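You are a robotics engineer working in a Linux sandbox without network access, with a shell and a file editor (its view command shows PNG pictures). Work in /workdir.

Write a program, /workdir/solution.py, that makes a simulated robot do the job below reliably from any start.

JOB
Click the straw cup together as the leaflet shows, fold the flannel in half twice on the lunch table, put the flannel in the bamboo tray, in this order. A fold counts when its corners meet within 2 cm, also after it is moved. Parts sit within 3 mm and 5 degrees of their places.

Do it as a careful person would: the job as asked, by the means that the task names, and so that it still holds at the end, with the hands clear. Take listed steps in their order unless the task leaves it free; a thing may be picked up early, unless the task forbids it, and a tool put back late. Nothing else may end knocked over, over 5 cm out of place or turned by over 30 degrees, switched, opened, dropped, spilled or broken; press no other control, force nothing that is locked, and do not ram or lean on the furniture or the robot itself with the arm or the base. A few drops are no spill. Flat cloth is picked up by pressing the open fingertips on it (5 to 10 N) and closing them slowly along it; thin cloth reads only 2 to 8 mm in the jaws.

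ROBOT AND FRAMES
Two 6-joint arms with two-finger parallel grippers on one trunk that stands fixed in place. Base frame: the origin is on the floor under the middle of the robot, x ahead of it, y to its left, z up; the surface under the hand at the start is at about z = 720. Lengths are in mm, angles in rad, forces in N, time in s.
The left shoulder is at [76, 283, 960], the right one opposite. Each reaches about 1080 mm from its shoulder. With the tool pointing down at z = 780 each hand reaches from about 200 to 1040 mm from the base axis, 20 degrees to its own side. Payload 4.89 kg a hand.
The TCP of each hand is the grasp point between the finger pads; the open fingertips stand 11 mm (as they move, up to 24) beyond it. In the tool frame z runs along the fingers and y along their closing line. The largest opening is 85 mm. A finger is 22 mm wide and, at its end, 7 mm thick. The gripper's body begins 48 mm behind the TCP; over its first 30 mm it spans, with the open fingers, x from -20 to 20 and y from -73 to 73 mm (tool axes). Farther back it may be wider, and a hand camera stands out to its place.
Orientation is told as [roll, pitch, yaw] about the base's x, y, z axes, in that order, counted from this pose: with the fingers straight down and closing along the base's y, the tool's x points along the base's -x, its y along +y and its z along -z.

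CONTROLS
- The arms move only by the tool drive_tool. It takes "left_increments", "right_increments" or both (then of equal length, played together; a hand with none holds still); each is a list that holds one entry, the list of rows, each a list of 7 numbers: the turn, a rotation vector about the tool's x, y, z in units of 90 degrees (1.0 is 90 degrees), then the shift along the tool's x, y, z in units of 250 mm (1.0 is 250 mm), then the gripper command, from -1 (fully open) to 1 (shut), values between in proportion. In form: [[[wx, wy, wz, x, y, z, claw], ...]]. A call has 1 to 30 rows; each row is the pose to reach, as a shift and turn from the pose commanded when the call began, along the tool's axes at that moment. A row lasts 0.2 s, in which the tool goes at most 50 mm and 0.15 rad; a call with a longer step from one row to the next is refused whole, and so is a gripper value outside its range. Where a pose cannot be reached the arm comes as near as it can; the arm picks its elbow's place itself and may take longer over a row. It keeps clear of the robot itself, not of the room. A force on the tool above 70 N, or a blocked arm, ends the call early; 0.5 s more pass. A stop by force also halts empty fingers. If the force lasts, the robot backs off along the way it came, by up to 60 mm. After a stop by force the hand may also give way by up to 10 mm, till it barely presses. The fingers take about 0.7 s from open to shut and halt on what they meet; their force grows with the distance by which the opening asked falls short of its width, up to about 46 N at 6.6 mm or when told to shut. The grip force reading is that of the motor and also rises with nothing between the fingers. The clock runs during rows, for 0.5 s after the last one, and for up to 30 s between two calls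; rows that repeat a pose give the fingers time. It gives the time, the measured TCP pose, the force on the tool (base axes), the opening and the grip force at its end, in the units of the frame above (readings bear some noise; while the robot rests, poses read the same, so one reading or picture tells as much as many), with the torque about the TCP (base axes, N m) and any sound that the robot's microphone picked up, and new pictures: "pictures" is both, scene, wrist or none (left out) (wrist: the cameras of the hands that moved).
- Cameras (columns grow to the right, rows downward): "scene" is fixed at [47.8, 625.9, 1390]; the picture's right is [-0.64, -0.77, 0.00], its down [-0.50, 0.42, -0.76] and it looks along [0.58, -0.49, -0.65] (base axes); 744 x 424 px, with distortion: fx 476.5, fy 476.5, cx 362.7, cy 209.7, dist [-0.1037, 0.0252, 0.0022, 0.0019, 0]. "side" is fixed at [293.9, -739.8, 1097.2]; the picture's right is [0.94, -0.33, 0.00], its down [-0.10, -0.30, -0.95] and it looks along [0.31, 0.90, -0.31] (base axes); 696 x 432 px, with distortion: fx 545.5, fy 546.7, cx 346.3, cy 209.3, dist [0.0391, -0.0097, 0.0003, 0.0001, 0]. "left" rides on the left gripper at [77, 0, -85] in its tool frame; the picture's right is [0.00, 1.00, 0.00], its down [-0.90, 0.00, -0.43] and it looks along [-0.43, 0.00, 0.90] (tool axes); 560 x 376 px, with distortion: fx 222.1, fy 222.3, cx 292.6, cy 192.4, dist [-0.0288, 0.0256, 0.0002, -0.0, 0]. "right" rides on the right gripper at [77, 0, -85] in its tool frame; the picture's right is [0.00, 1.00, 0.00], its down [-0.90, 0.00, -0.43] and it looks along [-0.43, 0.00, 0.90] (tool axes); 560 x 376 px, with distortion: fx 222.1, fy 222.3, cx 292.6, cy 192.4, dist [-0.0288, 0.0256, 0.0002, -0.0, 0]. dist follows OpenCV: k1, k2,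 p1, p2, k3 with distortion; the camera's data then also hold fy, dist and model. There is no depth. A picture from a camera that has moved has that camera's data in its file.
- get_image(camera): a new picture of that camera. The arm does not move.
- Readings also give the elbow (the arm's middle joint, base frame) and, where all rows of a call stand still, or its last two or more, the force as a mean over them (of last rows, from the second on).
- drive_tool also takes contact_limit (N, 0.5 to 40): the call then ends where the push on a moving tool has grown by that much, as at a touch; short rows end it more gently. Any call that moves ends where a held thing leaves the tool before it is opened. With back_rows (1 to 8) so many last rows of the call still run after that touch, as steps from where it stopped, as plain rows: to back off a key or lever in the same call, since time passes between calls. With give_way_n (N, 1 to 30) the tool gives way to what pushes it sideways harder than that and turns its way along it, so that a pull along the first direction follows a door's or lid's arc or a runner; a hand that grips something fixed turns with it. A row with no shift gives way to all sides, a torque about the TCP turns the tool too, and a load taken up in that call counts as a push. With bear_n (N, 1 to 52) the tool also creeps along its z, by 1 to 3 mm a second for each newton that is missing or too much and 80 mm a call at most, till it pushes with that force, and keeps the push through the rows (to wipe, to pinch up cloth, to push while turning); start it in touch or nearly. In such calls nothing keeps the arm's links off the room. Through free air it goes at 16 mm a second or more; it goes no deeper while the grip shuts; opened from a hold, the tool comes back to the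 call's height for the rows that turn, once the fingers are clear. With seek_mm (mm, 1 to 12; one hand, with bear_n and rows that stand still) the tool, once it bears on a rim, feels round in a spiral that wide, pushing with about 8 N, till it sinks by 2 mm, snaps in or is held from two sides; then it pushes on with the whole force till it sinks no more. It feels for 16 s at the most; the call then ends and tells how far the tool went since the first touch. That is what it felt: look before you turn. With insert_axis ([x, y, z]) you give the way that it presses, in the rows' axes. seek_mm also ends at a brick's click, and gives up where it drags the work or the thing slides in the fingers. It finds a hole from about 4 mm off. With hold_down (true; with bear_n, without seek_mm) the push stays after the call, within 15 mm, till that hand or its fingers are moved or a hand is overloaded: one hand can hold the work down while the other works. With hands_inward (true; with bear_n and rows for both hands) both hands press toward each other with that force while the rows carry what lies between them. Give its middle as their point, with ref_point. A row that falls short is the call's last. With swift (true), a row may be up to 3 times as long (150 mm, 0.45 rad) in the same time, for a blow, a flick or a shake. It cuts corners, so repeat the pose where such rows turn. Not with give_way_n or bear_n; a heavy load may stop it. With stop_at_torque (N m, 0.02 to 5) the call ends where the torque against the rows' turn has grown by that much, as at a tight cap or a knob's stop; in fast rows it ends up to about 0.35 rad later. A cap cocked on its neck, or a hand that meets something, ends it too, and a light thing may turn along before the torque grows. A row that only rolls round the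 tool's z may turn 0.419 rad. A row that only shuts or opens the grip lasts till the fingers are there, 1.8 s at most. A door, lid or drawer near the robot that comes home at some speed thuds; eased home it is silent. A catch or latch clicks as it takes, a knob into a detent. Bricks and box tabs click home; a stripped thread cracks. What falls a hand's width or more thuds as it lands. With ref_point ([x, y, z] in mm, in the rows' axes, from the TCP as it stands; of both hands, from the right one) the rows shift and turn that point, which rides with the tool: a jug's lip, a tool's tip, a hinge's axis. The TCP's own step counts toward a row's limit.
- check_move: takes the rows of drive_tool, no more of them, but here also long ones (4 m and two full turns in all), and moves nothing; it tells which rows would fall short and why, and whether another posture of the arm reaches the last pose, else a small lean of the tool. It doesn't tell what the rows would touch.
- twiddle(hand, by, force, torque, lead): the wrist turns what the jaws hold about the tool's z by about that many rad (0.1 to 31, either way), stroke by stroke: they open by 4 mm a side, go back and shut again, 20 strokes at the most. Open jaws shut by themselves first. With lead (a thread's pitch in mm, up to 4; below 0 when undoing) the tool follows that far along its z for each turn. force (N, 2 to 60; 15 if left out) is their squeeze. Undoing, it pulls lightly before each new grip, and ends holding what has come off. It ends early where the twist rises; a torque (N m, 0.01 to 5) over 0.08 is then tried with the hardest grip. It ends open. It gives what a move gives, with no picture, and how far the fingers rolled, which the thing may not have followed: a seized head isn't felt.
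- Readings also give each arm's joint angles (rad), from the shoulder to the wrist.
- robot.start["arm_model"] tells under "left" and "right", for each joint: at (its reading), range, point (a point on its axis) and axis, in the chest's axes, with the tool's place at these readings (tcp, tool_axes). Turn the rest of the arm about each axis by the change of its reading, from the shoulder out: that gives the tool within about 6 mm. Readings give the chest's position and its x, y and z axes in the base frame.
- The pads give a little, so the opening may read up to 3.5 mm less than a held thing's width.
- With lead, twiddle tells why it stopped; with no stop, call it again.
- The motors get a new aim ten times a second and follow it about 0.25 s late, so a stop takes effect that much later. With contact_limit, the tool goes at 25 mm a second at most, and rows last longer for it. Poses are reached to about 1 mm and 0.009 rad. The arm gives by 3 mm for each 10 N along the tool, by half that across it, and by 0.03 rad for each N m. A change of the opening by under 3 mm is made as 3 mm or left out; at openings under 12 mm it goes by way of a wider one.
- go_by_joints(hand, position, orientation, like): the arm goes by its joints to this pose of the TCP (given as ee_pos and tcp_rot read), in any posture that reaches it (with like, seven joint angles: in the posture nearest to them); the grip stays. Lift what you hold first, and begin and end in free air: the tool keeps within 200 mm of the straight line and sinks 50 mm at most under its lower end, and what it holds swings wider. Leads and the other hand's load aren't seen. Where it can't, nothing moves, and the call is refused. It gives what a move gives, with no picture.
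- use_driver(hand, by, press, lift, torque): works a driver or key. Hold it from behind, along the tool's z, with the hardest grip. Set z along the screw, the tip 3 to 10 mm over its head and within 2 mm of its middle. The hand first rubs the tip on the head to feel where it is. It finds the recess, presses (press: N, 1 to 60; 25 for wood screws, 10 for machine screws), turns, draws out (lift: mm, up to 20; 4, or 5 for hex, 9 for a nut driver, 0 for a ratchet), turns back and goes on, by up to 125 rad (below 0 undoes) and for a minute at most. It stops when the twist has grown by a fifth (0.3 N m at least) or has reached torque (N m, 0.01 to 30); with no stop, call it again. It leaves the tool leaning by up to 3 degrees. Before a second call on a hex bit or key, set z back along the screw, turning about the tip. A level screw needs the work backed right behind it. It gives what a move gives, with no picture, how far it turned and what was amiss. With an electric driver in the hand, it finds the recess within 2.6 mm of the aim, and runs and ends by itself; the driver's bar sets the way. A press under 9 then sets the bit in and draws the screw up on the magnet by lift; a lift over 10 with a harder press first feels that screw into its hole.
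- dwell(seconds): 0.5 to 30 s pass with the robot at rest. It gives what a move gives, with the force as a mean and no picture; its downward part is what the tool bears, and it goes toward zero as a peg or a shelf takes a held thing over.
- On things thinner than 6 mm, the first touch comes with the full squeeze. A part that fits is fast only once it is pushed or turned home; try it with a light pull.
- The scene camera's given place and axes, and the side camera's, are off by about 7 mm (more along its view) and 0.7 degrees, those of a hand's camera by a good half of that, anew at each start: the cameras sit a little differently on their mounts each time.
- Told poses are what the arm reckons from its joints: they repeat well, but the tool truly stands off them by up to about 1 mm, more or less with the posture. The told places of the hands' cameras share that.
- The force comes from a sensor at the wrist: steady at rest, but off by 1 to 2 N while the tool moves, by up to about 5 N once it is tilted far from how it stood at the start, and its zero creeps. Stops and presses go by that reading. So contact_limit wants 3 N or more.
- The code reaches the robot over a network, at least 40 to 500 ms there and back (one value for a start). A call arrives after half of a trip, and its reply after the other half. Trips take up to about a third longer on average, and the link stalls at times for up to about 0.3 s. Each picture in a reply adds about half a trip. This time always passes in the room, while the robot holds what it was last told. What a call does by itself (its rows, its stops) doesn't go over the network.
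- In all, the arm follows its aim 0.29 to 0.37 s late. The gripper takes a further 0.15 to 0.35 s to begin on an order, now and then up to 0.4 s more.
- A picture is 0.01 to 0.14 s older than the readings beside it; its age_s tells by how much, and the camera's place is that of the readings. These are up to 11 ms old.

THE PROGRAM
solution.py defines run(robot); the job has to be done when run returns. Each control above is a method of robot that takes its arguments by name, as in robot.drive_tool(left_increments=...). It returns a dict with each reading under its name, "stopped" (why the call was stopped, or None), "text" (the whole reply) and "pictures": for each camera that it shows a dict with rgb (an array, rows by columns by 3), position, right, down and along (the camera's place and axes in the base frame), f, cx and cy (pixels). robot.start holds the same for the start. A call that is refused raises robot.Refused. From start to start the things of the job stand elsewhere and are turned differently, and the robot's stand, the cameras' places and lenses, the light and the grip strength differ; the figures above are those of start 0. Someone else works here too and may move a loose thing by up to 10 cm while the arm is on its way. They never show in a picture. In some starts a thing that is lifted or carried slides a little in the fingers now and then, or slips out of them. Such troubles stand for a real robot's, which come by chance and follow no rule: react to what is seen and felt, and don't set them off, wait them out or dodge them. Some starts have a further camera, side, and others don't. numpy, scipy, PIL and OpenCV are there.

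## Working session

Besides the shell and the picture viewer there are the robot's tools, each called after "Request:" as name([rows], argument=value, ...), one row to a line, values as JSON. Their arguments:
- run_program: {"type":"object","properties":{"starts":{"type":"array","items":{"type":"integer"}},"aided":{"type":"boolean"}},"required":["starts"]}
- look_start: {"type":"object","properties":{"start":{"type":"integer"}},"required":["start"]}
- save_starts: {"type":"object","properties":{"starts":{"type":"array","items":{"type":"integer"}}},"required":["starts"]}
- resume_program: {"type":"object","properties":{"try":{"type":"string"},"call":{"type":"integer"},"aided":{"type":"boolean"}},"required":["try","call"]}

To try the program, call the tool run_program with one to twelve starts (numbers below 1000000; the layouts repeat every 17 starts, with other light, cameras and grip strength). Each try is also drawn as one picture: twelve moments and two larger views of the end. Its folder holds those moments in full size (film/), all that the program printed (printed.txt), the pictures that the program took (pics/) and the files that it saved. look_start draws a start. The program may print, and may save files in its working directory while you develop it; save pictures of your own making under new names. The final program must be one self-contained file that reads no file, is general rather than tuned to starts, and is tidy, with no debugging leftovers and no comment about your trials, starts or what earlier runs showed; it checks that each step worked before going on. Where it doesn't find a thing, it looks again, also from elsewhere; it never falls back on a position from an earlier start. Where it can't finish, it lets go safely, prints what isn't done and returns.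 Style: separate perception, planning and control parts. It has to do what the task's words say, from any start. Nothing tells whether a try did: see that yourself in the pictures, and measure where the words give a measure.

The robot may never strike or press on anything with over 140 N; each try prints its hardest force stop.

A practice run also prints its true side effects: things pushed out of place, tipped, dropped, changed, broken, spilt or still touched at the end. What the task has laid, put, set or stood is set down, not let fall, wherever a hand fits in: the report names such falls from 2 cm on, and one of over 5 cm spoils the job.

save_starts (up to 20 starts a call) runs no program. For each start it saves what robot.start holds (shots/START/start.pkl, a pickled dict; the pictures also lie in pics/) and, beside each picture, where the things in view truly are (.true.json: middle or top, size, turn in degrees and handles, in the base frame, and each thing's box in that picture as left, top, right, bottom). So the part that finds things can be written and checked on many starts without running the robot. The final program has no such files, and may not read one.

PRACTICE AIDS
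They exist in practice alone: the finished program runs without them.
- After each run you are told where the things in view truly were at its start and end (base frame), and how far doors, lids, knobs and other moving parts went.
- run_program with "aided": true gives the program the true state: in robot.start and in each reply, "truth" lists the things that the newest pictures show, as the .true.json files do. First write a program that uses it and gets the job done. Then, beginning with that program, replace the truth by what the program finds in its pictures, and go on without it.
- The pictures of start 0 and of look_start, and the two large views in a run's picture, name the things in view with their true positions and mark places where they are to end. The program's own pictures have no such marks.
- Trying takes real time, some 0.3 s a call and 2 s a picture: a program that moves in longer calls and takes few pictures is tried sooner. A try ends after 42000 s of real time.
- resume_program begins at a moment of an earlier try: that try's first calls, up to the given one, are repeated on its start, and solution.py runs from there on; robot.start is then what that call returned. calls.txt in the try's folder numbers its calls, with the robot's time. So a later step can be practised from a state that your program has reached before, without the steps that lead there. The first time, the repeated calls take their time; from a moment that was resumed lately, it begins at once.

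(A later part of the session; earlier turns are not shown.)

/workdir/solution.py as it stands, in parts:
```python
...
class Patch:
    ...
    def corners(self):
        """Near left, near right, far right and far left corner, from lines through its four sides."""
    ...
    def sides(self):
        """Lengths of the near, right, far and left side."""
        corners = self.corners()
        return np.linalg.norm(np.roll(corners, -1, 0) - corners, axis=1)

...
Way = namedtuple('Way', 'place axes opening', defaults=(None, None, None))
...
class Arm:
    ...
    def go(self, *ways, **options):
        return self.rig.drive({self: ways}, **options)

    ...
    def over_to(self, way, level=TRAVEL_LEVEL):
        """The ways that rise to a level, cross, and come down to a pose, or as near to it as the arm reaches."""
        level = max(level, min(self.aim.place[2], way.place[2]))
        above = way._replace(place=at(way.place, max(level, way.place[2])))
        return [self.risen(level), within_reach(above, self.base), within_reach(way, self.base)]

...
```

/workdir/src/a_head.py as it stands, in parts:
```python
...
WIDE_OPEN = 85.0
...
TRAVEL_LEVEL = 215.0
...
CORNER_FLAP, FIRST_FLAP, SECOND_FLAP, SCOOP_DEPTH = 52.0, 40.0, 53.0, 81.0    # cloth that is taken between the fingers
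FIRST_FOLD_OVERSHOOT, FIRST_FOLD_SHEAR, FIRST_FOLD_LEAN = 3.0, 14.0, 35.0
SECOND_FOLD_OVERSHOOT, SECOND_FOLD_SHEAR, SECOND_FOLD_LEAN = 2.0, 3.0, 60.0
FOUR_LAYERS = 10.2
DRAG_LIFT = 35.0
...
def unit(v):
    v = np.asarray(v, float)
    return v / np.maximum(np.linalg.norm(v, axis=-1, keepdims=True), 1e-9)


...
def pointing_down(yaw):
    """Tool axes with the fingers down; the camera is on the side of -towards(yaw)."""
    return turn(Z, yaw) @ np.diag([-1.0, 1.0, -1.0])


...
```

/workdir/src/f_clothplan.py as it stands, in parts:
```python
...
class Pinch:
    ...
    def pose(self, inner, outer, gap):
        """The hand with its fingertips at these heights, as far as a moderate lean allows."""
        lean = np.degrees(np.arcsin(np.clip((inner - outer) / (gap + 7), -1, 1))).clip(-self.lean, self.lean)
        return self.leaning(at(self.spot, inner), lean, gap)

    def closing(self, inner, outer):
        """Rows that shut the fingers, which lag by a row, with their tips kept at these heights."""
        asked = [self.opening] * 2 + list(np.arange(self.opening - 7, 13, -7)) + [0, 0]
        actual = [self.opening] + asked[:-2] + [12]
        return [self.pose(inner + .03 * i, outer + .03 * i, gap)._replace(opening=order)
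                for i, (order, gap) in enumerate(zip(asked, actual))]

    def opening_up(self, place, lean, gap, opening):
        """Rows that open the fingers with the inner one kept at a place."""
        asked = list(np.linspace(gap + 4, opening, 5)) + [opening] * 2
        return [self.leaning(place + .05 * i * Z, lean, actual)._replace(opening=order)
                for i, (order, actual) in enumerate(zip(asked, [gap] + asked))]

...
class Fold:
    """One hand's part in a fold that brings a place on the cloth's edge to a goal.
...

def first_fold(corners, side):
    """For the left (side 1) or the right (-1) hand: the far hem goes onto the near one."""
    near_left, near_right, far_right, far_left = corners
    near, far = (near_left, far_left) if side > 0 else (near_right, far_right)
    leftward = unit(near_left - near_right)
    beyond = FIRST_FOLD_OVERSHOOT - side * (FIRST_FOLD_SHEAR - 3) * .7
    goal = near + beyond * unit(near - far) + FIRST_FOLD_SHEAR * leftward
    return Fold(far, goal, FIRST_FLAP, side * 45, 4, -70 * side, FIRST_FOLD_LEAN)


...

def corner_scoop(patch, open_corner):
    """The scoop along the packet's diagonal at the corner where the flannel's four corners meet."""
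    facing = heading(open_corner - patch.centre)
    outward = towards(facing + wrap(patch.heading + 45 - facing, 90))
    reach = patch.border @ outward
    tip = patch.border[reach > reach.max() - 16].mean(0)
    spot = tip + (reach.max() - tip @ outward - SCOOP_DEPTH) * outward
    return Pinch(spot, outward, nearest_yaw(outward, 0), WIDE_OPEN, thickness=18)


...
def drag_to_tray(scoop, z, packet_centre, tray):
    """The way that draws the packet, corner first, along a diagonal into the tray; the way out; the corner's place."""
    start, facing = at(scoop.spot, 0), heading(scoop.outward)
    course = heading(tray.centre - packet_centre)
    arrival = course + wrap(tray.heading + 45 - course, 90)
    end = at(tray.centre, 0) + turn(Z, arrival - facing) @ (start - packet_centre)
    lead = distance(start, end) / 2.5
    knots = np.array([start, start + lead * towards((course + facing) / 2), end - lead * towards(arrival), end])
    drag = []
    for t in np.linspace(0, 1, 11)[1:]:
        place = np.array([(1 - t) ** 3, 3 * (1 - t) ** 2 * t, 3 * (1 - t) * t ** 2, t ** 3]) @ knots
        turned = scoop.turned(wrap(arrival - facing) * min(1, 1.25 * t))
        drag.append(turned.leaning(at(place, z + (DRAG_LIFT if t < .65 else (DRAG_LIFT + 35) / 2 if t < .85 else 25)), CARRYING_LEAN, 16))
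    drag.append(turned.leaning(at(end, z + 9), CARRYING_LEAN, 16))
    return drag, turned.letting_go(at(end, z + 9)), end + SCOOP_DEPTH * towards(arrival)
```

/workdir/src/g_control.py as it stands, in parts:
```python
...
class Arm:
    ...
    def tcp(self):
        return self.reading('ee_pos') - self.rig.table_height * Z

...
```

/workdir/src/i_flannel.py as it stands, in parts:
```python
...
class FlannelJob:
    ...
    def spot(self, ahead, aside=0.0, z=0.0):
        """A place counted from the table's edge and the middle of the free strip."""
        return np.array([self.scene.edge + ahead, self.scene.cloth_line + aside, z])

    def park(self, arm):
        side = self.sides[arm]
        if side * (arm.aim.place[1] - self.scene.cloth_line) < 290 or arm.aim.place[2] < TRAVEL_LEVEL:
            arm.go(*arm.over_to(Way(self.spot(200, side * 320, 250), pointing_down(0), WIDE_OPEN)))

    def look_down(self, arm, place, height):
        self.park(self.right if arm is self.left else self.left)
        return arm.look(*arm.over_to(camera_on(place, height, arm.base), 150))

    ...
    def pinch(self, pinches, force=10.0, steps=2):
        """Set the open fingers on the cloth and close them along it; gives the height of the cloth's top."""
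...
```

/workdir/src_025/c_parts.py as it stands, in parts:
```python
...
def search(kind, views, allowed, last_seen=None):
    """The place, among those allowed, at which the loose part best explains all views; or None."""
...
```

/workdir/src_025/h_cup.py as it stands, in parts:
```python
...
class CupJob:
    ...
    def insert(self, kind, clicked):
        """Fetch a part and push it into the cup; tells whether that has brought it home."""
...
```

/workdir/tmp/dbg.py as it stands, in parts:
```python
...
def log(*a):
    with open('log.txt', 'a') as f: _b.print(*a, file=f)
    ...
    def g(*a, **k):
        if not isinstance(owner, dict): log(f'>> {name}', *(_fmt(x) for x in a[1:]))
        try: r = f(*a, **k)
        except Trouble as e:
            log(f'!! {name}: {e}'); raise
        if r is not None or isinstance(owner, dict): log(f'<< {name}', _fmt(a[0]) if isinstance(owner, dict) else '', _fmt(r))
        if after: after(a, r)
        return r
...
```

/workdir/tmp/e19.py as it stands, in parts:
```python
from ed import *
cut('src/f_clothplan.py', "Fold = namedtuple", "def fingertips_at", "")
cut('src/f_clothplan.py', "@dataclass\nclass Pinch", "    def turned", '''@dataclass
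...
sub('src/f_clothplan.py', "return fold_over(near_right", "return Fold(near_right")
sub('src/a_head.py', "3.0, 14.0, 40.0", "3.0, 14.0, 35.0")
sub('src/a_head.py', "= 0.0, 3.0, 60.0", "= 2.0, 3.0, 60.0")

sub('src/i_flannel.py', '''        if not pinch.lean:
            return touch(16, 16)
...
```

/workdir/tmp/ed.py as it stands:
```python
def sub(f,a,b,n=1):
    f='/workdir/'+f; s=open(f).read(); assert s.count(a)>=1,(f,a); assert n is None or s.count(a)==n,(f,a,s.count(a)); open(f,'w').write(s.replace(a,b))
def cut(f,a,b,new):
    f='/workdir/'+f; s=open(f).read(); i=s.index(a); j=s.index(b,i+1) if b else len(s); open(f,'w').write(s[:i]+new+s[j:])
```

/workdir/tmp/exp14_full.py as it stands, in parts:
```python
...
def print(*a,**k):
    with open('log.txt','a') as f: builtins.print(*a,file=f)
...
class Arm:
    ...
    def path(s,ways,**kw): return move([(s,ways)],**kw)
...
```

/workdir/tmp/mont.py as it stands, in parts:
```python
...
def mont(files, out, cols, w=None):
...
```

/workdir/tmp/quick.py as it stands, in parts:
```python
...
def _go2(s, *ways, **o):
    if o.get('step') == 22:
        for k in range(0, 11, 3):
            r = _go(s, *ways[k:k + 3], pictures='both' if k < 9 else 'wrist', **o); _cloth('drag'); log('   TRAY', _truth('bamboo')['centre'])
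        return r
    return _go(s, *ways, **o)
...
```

View /workdir/tmp/m.png

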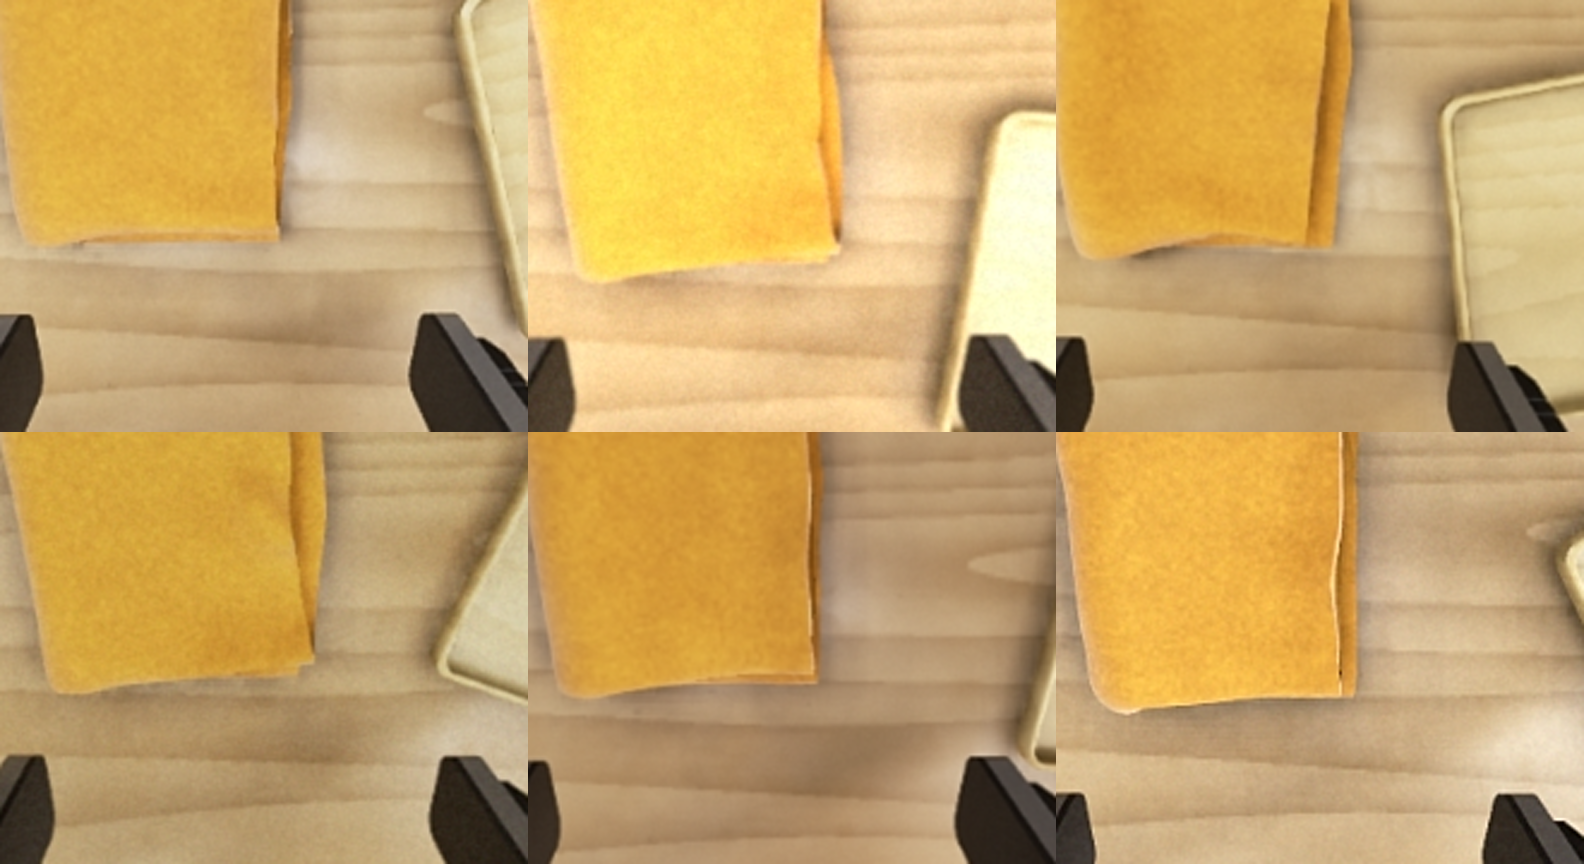

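```bash
cd /workdir; python3 - <<'E'
import glob,cv2,numpy as np,sys
sys.path.insert(0,'tmp'); from mont import mont
ims=[]
for s in (119,121,126,131,132,135):
    fs=sorted(glob.glob(f'runs/027_start{s}/pics/*_right.png'))
    im=cv2.imread(fs[-1])
    ims.append(cv2.resize(im[20:130,260:380],None,fx=4,fy=4,interpolation=cv2.INTER_CUBIC))
mont(ims,'tmp/m.png',3)
E
python3 tmp/fs5.py 027 | grep -v "   1 \|half" | cut -c1-110
```

```text
027_start119 VAR0DRAG_LIFT:35,FIRST_FOLD_LEAN:35
   2 held    left [[-1,-8],[-1,-9]]    3rd [-47,25,52]    top [-28,-15,17]   g6.7
   2 over    left [[-1,-8],[-1,-8]]    3rd [-44,20,21]    top [-29,-28,46]   g6.7
   2 opened  left [[-1,-8],[-1,-8]]    3rd [-43,18,18]    top [-41,3,56]     g41.9
   2 seen    left [[-1,-8],[-1,-8]]    3rd [-53,18,11]    top [-43,15,31]    g85.1
027_start120 VAR1DRAG_LIFT:60,FIRST_FOLD_LEAN:35
   2 held    left [[-1,-10],[-1,-10]]  3rd [-58,-4,43]    top [-34,-23,25]   g8.1
   2 over    left [[-1,-10],[-1,-9]]   3rd [-50,15,23]    top [-39,-28,50]   g7.3
   2 opened  left [[-1,-10],[-1,-9]]   3rd [-50,15,16]    top [-51,6,41]     g42.1
   2 seen    left [[-2,-10],[-2,-9]]   3rd [-58,17,11]    top [-55,14,25]    g85.3
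027_start121 VAR2DRAG_LIFT:35,FIRST_FOLD_LEAN:25
   2 held    left [[-1,-6],[-1,-6]]    3rd [-40,7,50]     top [-36,-21,23]   g7.4
   2 over    left [[-1,-6],[-1,-6]]    3rd [-34,12,30]    top [-40,-21,50]   g5.9
   2 opened  left [[-1,-6],[-1,-6]]    3rd [-41,7,31]     top [-51,-13,53]   g42.5
   2 seen    left [[-1,-6],[-4,-1]]    3rd [-46,14,14]    top [-51,14,25]    g85.0
027_start122 VAR3DRAG_LIFT:60,FIRST_FOLD_LEAN:35
   2 held    left [[-2,-5],[-1,-5]]    3rd [-39,0,50]     top [-31,-21,21]   g7.1
   2 over    left [[-2,-5],[-1,-5]]    3rd [-39,7,39]     top [-35,-30,47]   g6.9
   2 opened  left [[-2,-5],[-1,-5]]    3rd [-39,8,33]     top [-49,6,40]     g42.3
   2 seen    left [[-2,-5],[-2,-5]]    3rd [-39,14,14]    top [-52,9,22]     g85.1
027_start124 VAR5DRAG_LIFT:35,FIRST_FOLD_LEAN:35
027_start126 VAR7DRAG_LIFT:60,FIRST_FOLD_LEAN:25
   2 held    left [[-1,-7],[-1,-8]]    3rd [-53,16,39]    top [-30,-12,15]   g6.7
   2 over    left [[-1,-7],[-1,-8]]    3rd [-50,6,18]     top [-32,-26,43]   g6.7
   2 opened  left [[-1,-7],[-1,-8]]    3rd [-55,1,16]     top [-39,12,42]    g41.9
   2 seen    left [[-1,-7],[-1,-8]]    3rd [-57,0,12]     top [-42,16,22]    g85.1
027_start130 VAR11DRAG_LIFT:35,FIRST_FOLD_LEAN:35
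   2 held    left [[-2,-9],[-2,-9]]    3rd [-49,16,54]    top [-31,-15,19]   g6.8
   2 over    left [[-2,-9],[-2,-8]]    3rd [-47,19,25]    top [-32,-26,47]   g6.8
   2 opened  left [[-2,-9],[-2,-9]]    3rd [-46,19,21]    top [-46,5,50]     g42.2
   2 seen    left [[-2,-9],[-2,-9]]    3rd [-50,21,13]    top [-46,16,29]    g85.3
027_start131 VAR12DRAG_LIFT:60,FIRST_FOLD_LEAN:35
   2 held    left [[-1,-4],[0,-5]]     3rd [-40,-15,42]   top [-35,-21,19]   g9.5
   2 over    left [[-1,-4],[0,-5]]     3rd [-46,-10,47]   top [-42,-29,40]   g8.5
   2 opened  left [[-1,-4],[0,-5]]     3rd [-40,28,32]    top [-48,8,36]     g42.5
   2 seen    left [[-1,-4],[-3,-3]]    3rd [-46,30,16]    top [-52,12,24]    g85.2
027_start132 VAR13DRAG_LIFT:35,FIRST_FOLD_LEAN:25
   2 held    left [[0,-4],[0,-5]]      3rd [-43,9,48]     top [-30,-17,13]   g7.2
   2 over    left [[0,-4],[0,-4]]      3rd [-44,10,37]    top [-36,-31,44]   g6.8
   2 opened  left [[0,-4],[0,-5]]      3rd [-44,9,29]     top [-48,9,41]     g42.4
   2 seen    left [[-1,-4],[-1,-5]]    3rd [-50,9,14]     top [-53,11,26]    g85.1
027_start133 VAR14DRAG_LIFT:60,FIRST_FOLD_LEAN:35
   2 held    left [[-1,-7],[-1,-7]]    3rd [-40,22,58]    top [-32,-16,20]   g6.8
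   2 over    left [[-1,-7],[-1,-7]]    3rd [-45,20,23]    top [-34,-23,46]   g6.8
   2 opened  left [[-1,-7],[-1,-7]]    3rd [-44,19,20]    top [-43,7,51]     g41.5
   2 seen    left [[-1,-7],[-1,-7]]    3rd [-50,20,12]    top [-43,17,26]    g85.2
027_start134 VAR15DRAG_LIFT:35,FIRST_FOLD_LEAN:35
   2 held    left [[-1,-5],[-1,-5]]    3rd [-40,-17,39]   top [-29,-14,16]   g8.7
   2 over    left [[-1,-4],[-1,-4]]    3rd [-42,-8,56]    top [-28,-30,46]   g8.1
   2 opened  left [[-1,-4],[-1,-4]]    3rd [-40,28,36]    top [-40,12,45]    g41.9
   2 seen    left [[-1,-5],[-2,-4]]    3rd [-44,34,15]    top [-46,18,26]    g85.2
027_start135 VAR16DRAG_LIFT:60,FIRST_FOLD_LEAN:25
   2 held    left [[-1,-6],[-1,-6]]    3rd [-47,2,39]     top [-36,-19,19]   g6.7
   2 over    left [[-1,-6],[-1,-6]]    3rd [-44,0,34]     top [-38,-30,44]   g6.7
   2 opened  left [[-1,-6],[-1,-6]]    3rd [-42,2,26]     top [-45,10,39]    g42.2
   2 seen    left [[-1,-6],[-2,-6]]    3rd [-46,4,14]     top [-49,14,23]    g85.1
```

View /workdir/tmp/m.png

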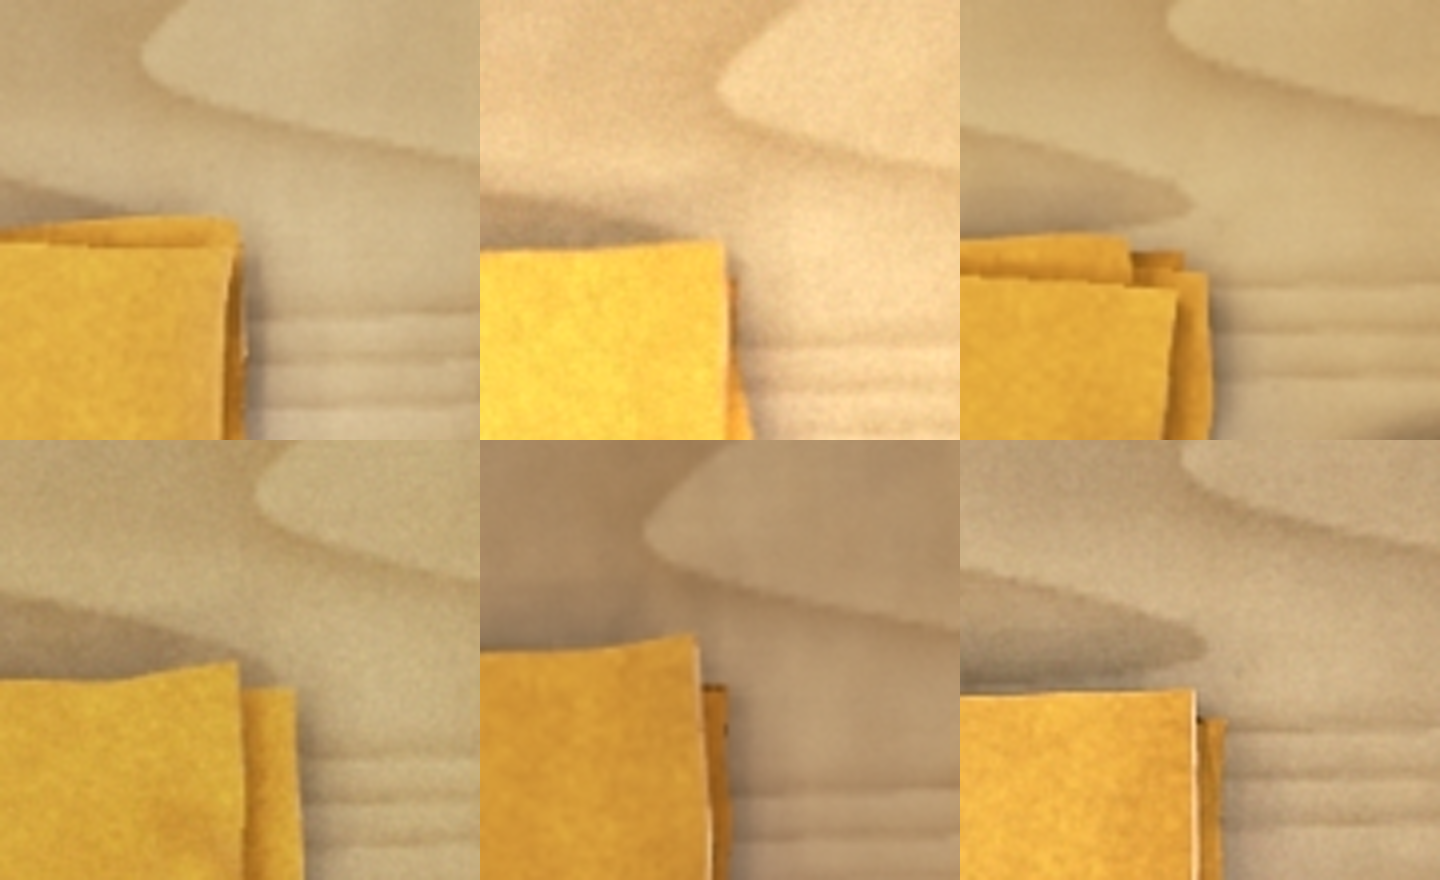

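```bash
cd /workdir; python3 - <<'E'
import glob,re,numpy as np
f=lambda v: str(np.round(v).astype(int).tolist()).replace(' ','')
for d in sorted(glob.glob('runs/027_*')):
    L=open(d+'/log.txt').read().split('\n'); on=False; print(d[-8:],L[0][4:40])
    for l in L:
        if l.startswith('>> fold_once'):
            c0=C.mean(0); idx=[int(np.argmax((C-c0)@v)) for v in ([-1,1,0],[1,1,0],[1,-1,0],[-1,-1,0])]
        if l.startswith('>> put_in'): on=True; n=0
        m=re.match(r'   [\d.]+ l n.*?> (\[.*?\]) y(-?\d+).*F(\[.*?\]) g([\d.]+)/',l)
        if m: tcp=np.array(eval(m[1])); yaw=int(m[2]); F=m[3]; g=m[4]
        if l.startswith('   CLOTH'):
            C=np.array(eval(re.search(r'\[\[.*?\]\]',l)[0]))
            if on and 'drag' in l:
                a=np.radians(yaw+90); R=np.array([[np.cos(a),-np.sin(a),0],[np.sin(a),np.cos(a),0],[0,0,1]])
                if n in(0,1,3) : print('   ',n,'y',yaw,'z',tcp[2],'g',g,f((C[idx]-tcp)@R))
                n+=1
E
grep -n "fold_again" -A22 runs/027_start124/log.txt | head -30 | cut -c1-200
```

```text
start119 0 {'DRAG_LIFT': 35, 'FIRST_FOLD_LEAN
    0 y 19 z 72.3 g 10.4 [[8,1,-22],[5,-5,-11],[6,1,-13],[-10,2,40]]
    1 y -7 z 71.8 g 9.9 [[7,0,-22],[5,-6,-11],[6,1,-13],[-10,4,39]]
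    3 y -25 z 46.1 g 9.9 [[7,0,-22],[4,-6,-11],[6,0,-13],[-10,4,40]]
start120 1 {'DRAG_LIFT': 60, 'FIRST_FOLD_LEAN
    0 y 17 z 96.8 g 8.8 [[9,-6,-25],[5,-8,-16],[6,1,-17],[3,3,3]]
    1 y -17 z 96.4 g 8.8 [[10,-6,-24],[6,-8,-15],[7,1,-17],[3,2,4]]
    3 y -40 z 47.0 g 8.8 [[36,-4,-39],[6,-9,-16],[7,1,-17],[2,2,4]]
start121 2 {'DRAG_LIFT': 35, 'FIRST_FOLD_LEAN
    0 y 12 z 71.8 g 10.9 [[7,-10,-22],[7,-9,-14],[6,-4,-11],[4,-1,0]]
    1 y -25 z 72.2 g 10.9 [[7,-11,-21],[7,-11,-14],[5,-5,-10],[4,-2,1]]
    3 y -50 z 47.7 g 10.5 [[8,-12,-22],[7,-12,-14],[6,-6,-11],[4,-3,0]]
start122 3 {'DRAG_LIFT': 60, 'FIRST_FOLD_LEAN
    0 y 24 z 96.9 g 10.3 [[7,1,-19],[7,-7,-15],[6,0,-10],[5,11,-2]]
    1 y -1 z 96.1 g 10.3 [[7,0,-18],[7,-7,-15],[6,0,-9],[4,10,-2]]
    3 y -17 z 45.9 g 10.3 [[7,0,-19],[7,-7,-15],[6,0,-10],[4,10,-2]]
start124 5 {'DRAG_LIFT': 35, 'FIRST_FOLD_LEAN
start126 7 {'DRAG_LIFT': 60, 'FIRST_FOLD_LEAN
    0 y 16 z 97.7 g 11.5 [[8,2,-21],[9,-8,-22],[6,22,2],[2,-4,12]]
    1 y -13 z 97.5 g 11.5 [[8,2,-20],[9,-8,-22],[6,22,2],[1,-4,14]]
    3 y -32 z 48.0 g 11.5 [[8,1,-21],[9,-9,-21],[5,22,3],[2,-3,16]]
start130 11 {'DRAG_LIFT': 35, 'FIRST_FOLD_LEA
    0 y 37 z 72.1 g 11.2 [[8,-1,-22],[7,-2,-16],[6,1,-10],[3,0,8]]
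    1 y 28 z 72.3 g 11.2 [[8,-2,-21],[8,-3,-16],[6,1,-10],[2,0,8]]
    3 y 22 z 47.0 g 11.2 [[8,-2,-22],[8,-3,-16],[6,1,-10],[3,0,8]]
start131 12 {'DRAG_LIFT': 60, 'FIRST_FOLD_LEA
    0 y 39 z 96.7 g 11.5 [[8,1,-22],[7,0,-15],[7,-7,-9],[0,15,12]]
    1 y 31 z 96.6 g 11.5 [[8,1,-22],[7,0,-15],[6,-8,-10],[0,16,11]]
    3 y 25 z 46.4 g 11.5 [[8,0,-21],[7,0,-14],[6,-8,-9],[0,15,12]]
start132 13 {'DRAG_LIFT': 35, 'FIRST_FOLD_LEA
    0 y 11 z 71.1 g 11.6 [[9,-10,-24],[8,-9,-15],[7,5,-9],[3,3,3]]
    1 y -25 z 71.1 g 11.6 [[8,-11,-24],[8,-10,-15],[7,5,-9],[3,2,3]]
    3 y -50 z 46.3 g 11.2 [[9,-12,-24],[7,-11,-15],[6,4,-9],[4,2,3]]
start133 14 {'DRAG_LIFT': 60, 'FIRST_FOLD_LEA
    0 y 8 z 97.0 g 10.0 [[38,79,-90],[7,-3,-19],[6,-1,-13],[2,-2,35]]
    1 y -31 z 96.6 g 10.0 [[-35,88,-91],[7,-4,-19],[5,-1,-13],[1,-2,35]]
    3 y -58 z 47.0 g 9.5 [[-172,-6,-44],[6,-4,-19],[5,-2,-13],[2,-2,35]]
start134 15 {'DRAG_LIFT': 35, 'FIRST_FOLD_LEA
    0 y 36 z 71.0 g 10.8 [[8,3,-19],[7,0,-14],[3,0,3],[-6,9,29]]
    1 y 28 z 71.4 g 10.8 [[7,2,-19],[7,-1,-14],[2,-1,3],[-6,9,29]]
    3 y 23 z 46.3 g 10.8 [[7,2,-19],[7,-1,-14],[3,0,3],[-7,9,29]]
start135 16 {'DRAG_LIFT': 60, 'FIRST_FOLD_LEA
    0 y 25 z 96.7 g 10.9 [[8,-7,-22],[7,-3,-14],[0,14,26],[-4,6,42]]
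    1 y 2 z 96.8 g 10.9 [[9,-8,-22],[8,-4,-14],[0,14,27],[-4,8,42]]
    3 y -13 z 47.2 g 10.9 [[9,-8,-22],[7,-3,-14],[1,16,26],[-4,9,42]]
127:>> fold_again
128-   165.3 r n10 [647.0, -257.5, 250.0] > [645.8, -257.3, 249.1] y-0 l0 F[0.0, -0.1, 0.4] g85.1/0.1  
129->> pinch . 11
130-   168.9 l n14 [609.6, -95.7, 54.9] > [609.2, -95.3, 54.9] y4 l0 F[0.4, 0.2, 0.6] g67.1/0.1  
131->> feel_heights left .
132-   170.2 l n2 [609.6, -95.7, 38.9] > [609.3, -95.0, 39.5] y4 l0 F[0.1, 0.2, 0.7] g67.1/0.0  
133-   172.5 l n12 [609.6, -95.7, 3.9] > [609.5, -95.0, 24.2] y4 l0 F[-0.3, 0.2, 2.0] g67.7/0.8 3.5 stopped in row 8 (left hand): the force on the tool changed by as much as w 
134-   173.7 l n2 [609.8, -98.5, 30.6] > [610.5, -98.0, 30.8] y4 l11 F[-1.5, -0.4, 3.7] g67.7/0.5  
135-!! feel_heights: the left hand does not reach
136-!! pinch: the left hand does not reach
137:!! fold_again: the left hand does not reach
138->> let_go
139-   177.9 l n3 [610.6, -98.8, 30.3] > [610.7, -98.5, 30.7] y4 l11 F[-0.3, 0.1, -0.4] g85.1/0.2  
140-   179.0 l n8 [610.6, -98.8, 215.0] > [610.7, -98.5, 30.8] y4 l11 F[0.0, 0.2, -0.7] g85.1/0.1 True left hand out of reach, approached as far as the arm can: row 1 (row 1: the arm would meet the ot
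141->> let_go
142->> spread
143->> observe left [626.1, 30.5, 0.0]
144-   182.2 l n12 [690.5, 30.5, 325.1] > [690.8, 30.9, 324.7] y0 l8 F[-0.1, -0.3, -0.2] g85.1/0.1 wrist  
145-<< find_flannel . Patch(whole True area 0.518 c [626.0, 28.0] hd 3.3 sides [297.0, 146.0, 307.0, 146.0] rag 6 corners [[544.0, 175.0], [561.0, -122.0], [707.0, -124.0], [690.0, 182.0]])
146-<< observe  Patch(whole True area 0.518 c [626.0, 28.0] hd 3.3 sides [297.0, 146.0, 307.0, 146.0] rag 6 corners [[544.0, 175.0], [561.0, -122.0], [707.0, -124.0], [690.0, 182.0]])
147-   CLOTH seen [[548.0, 174.0, 3.0], [566.0, -118.0, 4.0], [567.0, -97.0, 10.0], [555.0, 169.0, 19.0]] open 0.52 top 22.0 c [629.0, 32.0] max 293
148->> corners_to_lift
149-<< corners_to_lift  (Tip([564.0, -119.0] 46 f14), Tip([548.0, 171.0] -41 f19))
150-   185.5 l n11 [647.0, 382.5, 250.0] > [647.3, 382.7, 249.1] y0 l0 F[0.3, -0.2, 0.1] g85.1/0.1  
151->> pinch . 9
152-   190.8 r n22 [572.5, -106.3, 51.1] > [570.8, -106.2, 49.9] y147 l2 F[-0.4, -0.4, 0.6] g74.3/0.1  
153->> feel_heights right .
154-   192.1 r n2 [572.5, -106.3, 35.1] > [573.5, -106.4, 35.1] y147 l2 F[-0.5, -0.2, 0.7] g74.3/0.1  
155-   194.1 r n12 [572.5, -106.3, 0.1] > [573.7, -105.8, 23.6] y147 l2 F[-0.7, -0.3, 3.0] g74.3/0.3 3.5 stopped in row 7 (right hand): the force on the tool changed by as much as  
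156-   195.3 r n2 [571.2, -108.3, 30.1] > [570.6, -108.8, 30.1] y147 l9 F[0.3, 0.2, -0.3] g74.3/0.0  
```

```bash
cd /workdir; cat > tmp/e20.py <<'E'
from ed import *
cut('src/f_clothplan.py', "    def closing(", "    def opening_up", '''    def closing(self, inner, outer):
        """Rows that shut the fingers with their tips kept at these heights.

        They go slowly, so that the inner one stays on its spot however much they lag behind the arm.
        """
        steps = int(self.opening / 3.2)
        asked = np.repeat(np.linspace(self.opening, 0, steps + 1), 2)
        actual = self.opening * (1 - (np.arange(len(asked)) - 1.5) / (2 * steps))
        return [self.pose(inner, outer, gap)._replace(opening=order)
                for order, gap in zip(asked, actual.clip(min(self.thickness, 11), self.opening))]

''')
cut('src/a_head.py', "FIRST_FOLD_OVERSHOOT", "FOUR_LAYERS", '''FIRST_FOLD_AIM = {1: (-1.0, 11.0), -1: (15.0, 14.0)}
SECOND_FOLD_AIM = (-2.0, 7.0)
FIRST_FOLD_LEAN, SECOND_FOLD_LEAN = 35.0, 60.0
''')
cut('src/f_clothplan.py', "def first_fold", "def corner_scoop", '''def aimed(corners, place, aim):
    """A place shifted by an aim: toward the robot and to the left, along the cloth's sides."""
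    leftward = unit(corners[0] - corners[1])
    return place + aim[0] * np.cross(Z, leftward) + aim[1] * leftward


def first_fold(corners, side):
    """For the left (side 1) or the right (-1) hand: the far hem goes onto the near one."""
    near, far = (corners[0], corners[3]) if side > 0 else (corners[1], corners[2])
    return Fold(far, aimed(corners, near, FIRST_FOLD_AIM[side]), FIRST_FLAP, side * 45, 4, -70 * side, FIRST_FOLD_LEAN)


def second_fold(corners):
    """The strip's right end goes onto its left end."""
    left, right = (aimed(corners, corner, (-50, 0)) for corner in corners[:2])
    return Fold(right, aimed(corners, left, SECOND_FOLD_AIM), SECOND_FLAP, 0, 8, 0, SECOND_FOLD_LEAN)


''')
cut('src/i_flannel.py', "        if side * (arm.aim.place[1]", "    def look_down", '''        place = self.spot(200, 320, 250) if arm is self.left else self.spot(170, -440, 260)
        if side * (arm.aim.place[1] - place[1]) < -30 or arm.aim.place[2] < TRAVEL_LEVEL:
            arm.go(*arm.over_to(Way(place, pointing_down(0), WIDE_OPEN)))

''')
sub('src/a_head.py', "FOUR_LAYERS = 10.2", "FOUR_LAYERS = 9.5")
sub('src/f_clothplan.py', "(DRAG_LIFT if t < .65 else (DRAG_LIFT + 35) / 2 if t < .85 else 25)", "(DRAG_LIFT if t < .85 else 25)")
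E
cd tmp && python3 e20.py; cd ..; cat > tmp/var.py <<'E'
_ORDER = [0,1,2,3,5,7,11,12,13,14,15,16]
_CAP = 380
def _variant(k):
    i = _ORDER.index(k) if k in _ORDER else 0
    V = dict(DRAG_LIFT=(35, 27)[i % 2])
    globals().update(V); log('VAR', k, V)
E
sed -i "s/pictures='both' if k < 9 else 'wrist'/pictures='wrist'/" tmp/quick.py
python3 tmp/build.py dbg && python3 tmp/mock.py 3 2>&1 | tail -3; python3 - <<'E'
import sys; sys.path.insert(0,'/workdir')
exec(open('/workdir/solution.py').read().split('# ======== debugging')[0])
C=np.array([[400,146,0],[400,-146,0],[692,-146,0],[692,146,0.]])
print(aimed(C,C[0],(5,2)))
f=first_fold(C,1); print(f.pinch, f.end)
for w in f.pinch.closing(1,-3)[:6]+f.pinch.closing(1,-3)[-5:]: print(w.place.round(1), round(w.opening,1))
f=second_fold(C); print(f.pinch, f.end)
E
python3 tmp/build.py dbg nocup var quick
```

```text
2049 lines
3 time 559 calls 213 pics 54 {'holder': [545.0, -478.0, 7.0], 'mouthpiece': [545.0, -478.0, 120.0], 'cover': [545.0, -478.0, 90.0]}
[395. 148.   0.]
Pinch(spot=array([662.66751286, 118.80431656,   0.        ]), outward=array([0.73331218, 0.67989209, 0.        ]), yaw=-47.16478915345351, opening=54.0, thickness=4, lean=7) [428.19568344 127.66751286  19.6       ]
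[683.4 138.   19.1] 54.0
[683.4 138.   19.1] 54.0
[683.1 137.7  19.3] 50.6
[682.5 137.2  19.6] 50.6
[681.9 136.7  19.9] 47.2
[681.4 136.1  20.2] 47.2
[667.6 123.4  24.3] 6.8
[667.  122.8  24.4] 3.4
[666.3 122.2  24.4] 3.4
[666.3 122.1  24.4] 0.0
[666.3 122.1  24.4] 0.0
Pinch(spot=array([450.35450712, -93.00118563,   0.        ]), outward=array([-0.00668881, -0.99997763,  0.        ]), yaw=-0.38324364563476365, opening=67.0, thickness=8, lean=7) [451.64549288 100.00118563  25.2       ]
2113 lines
```

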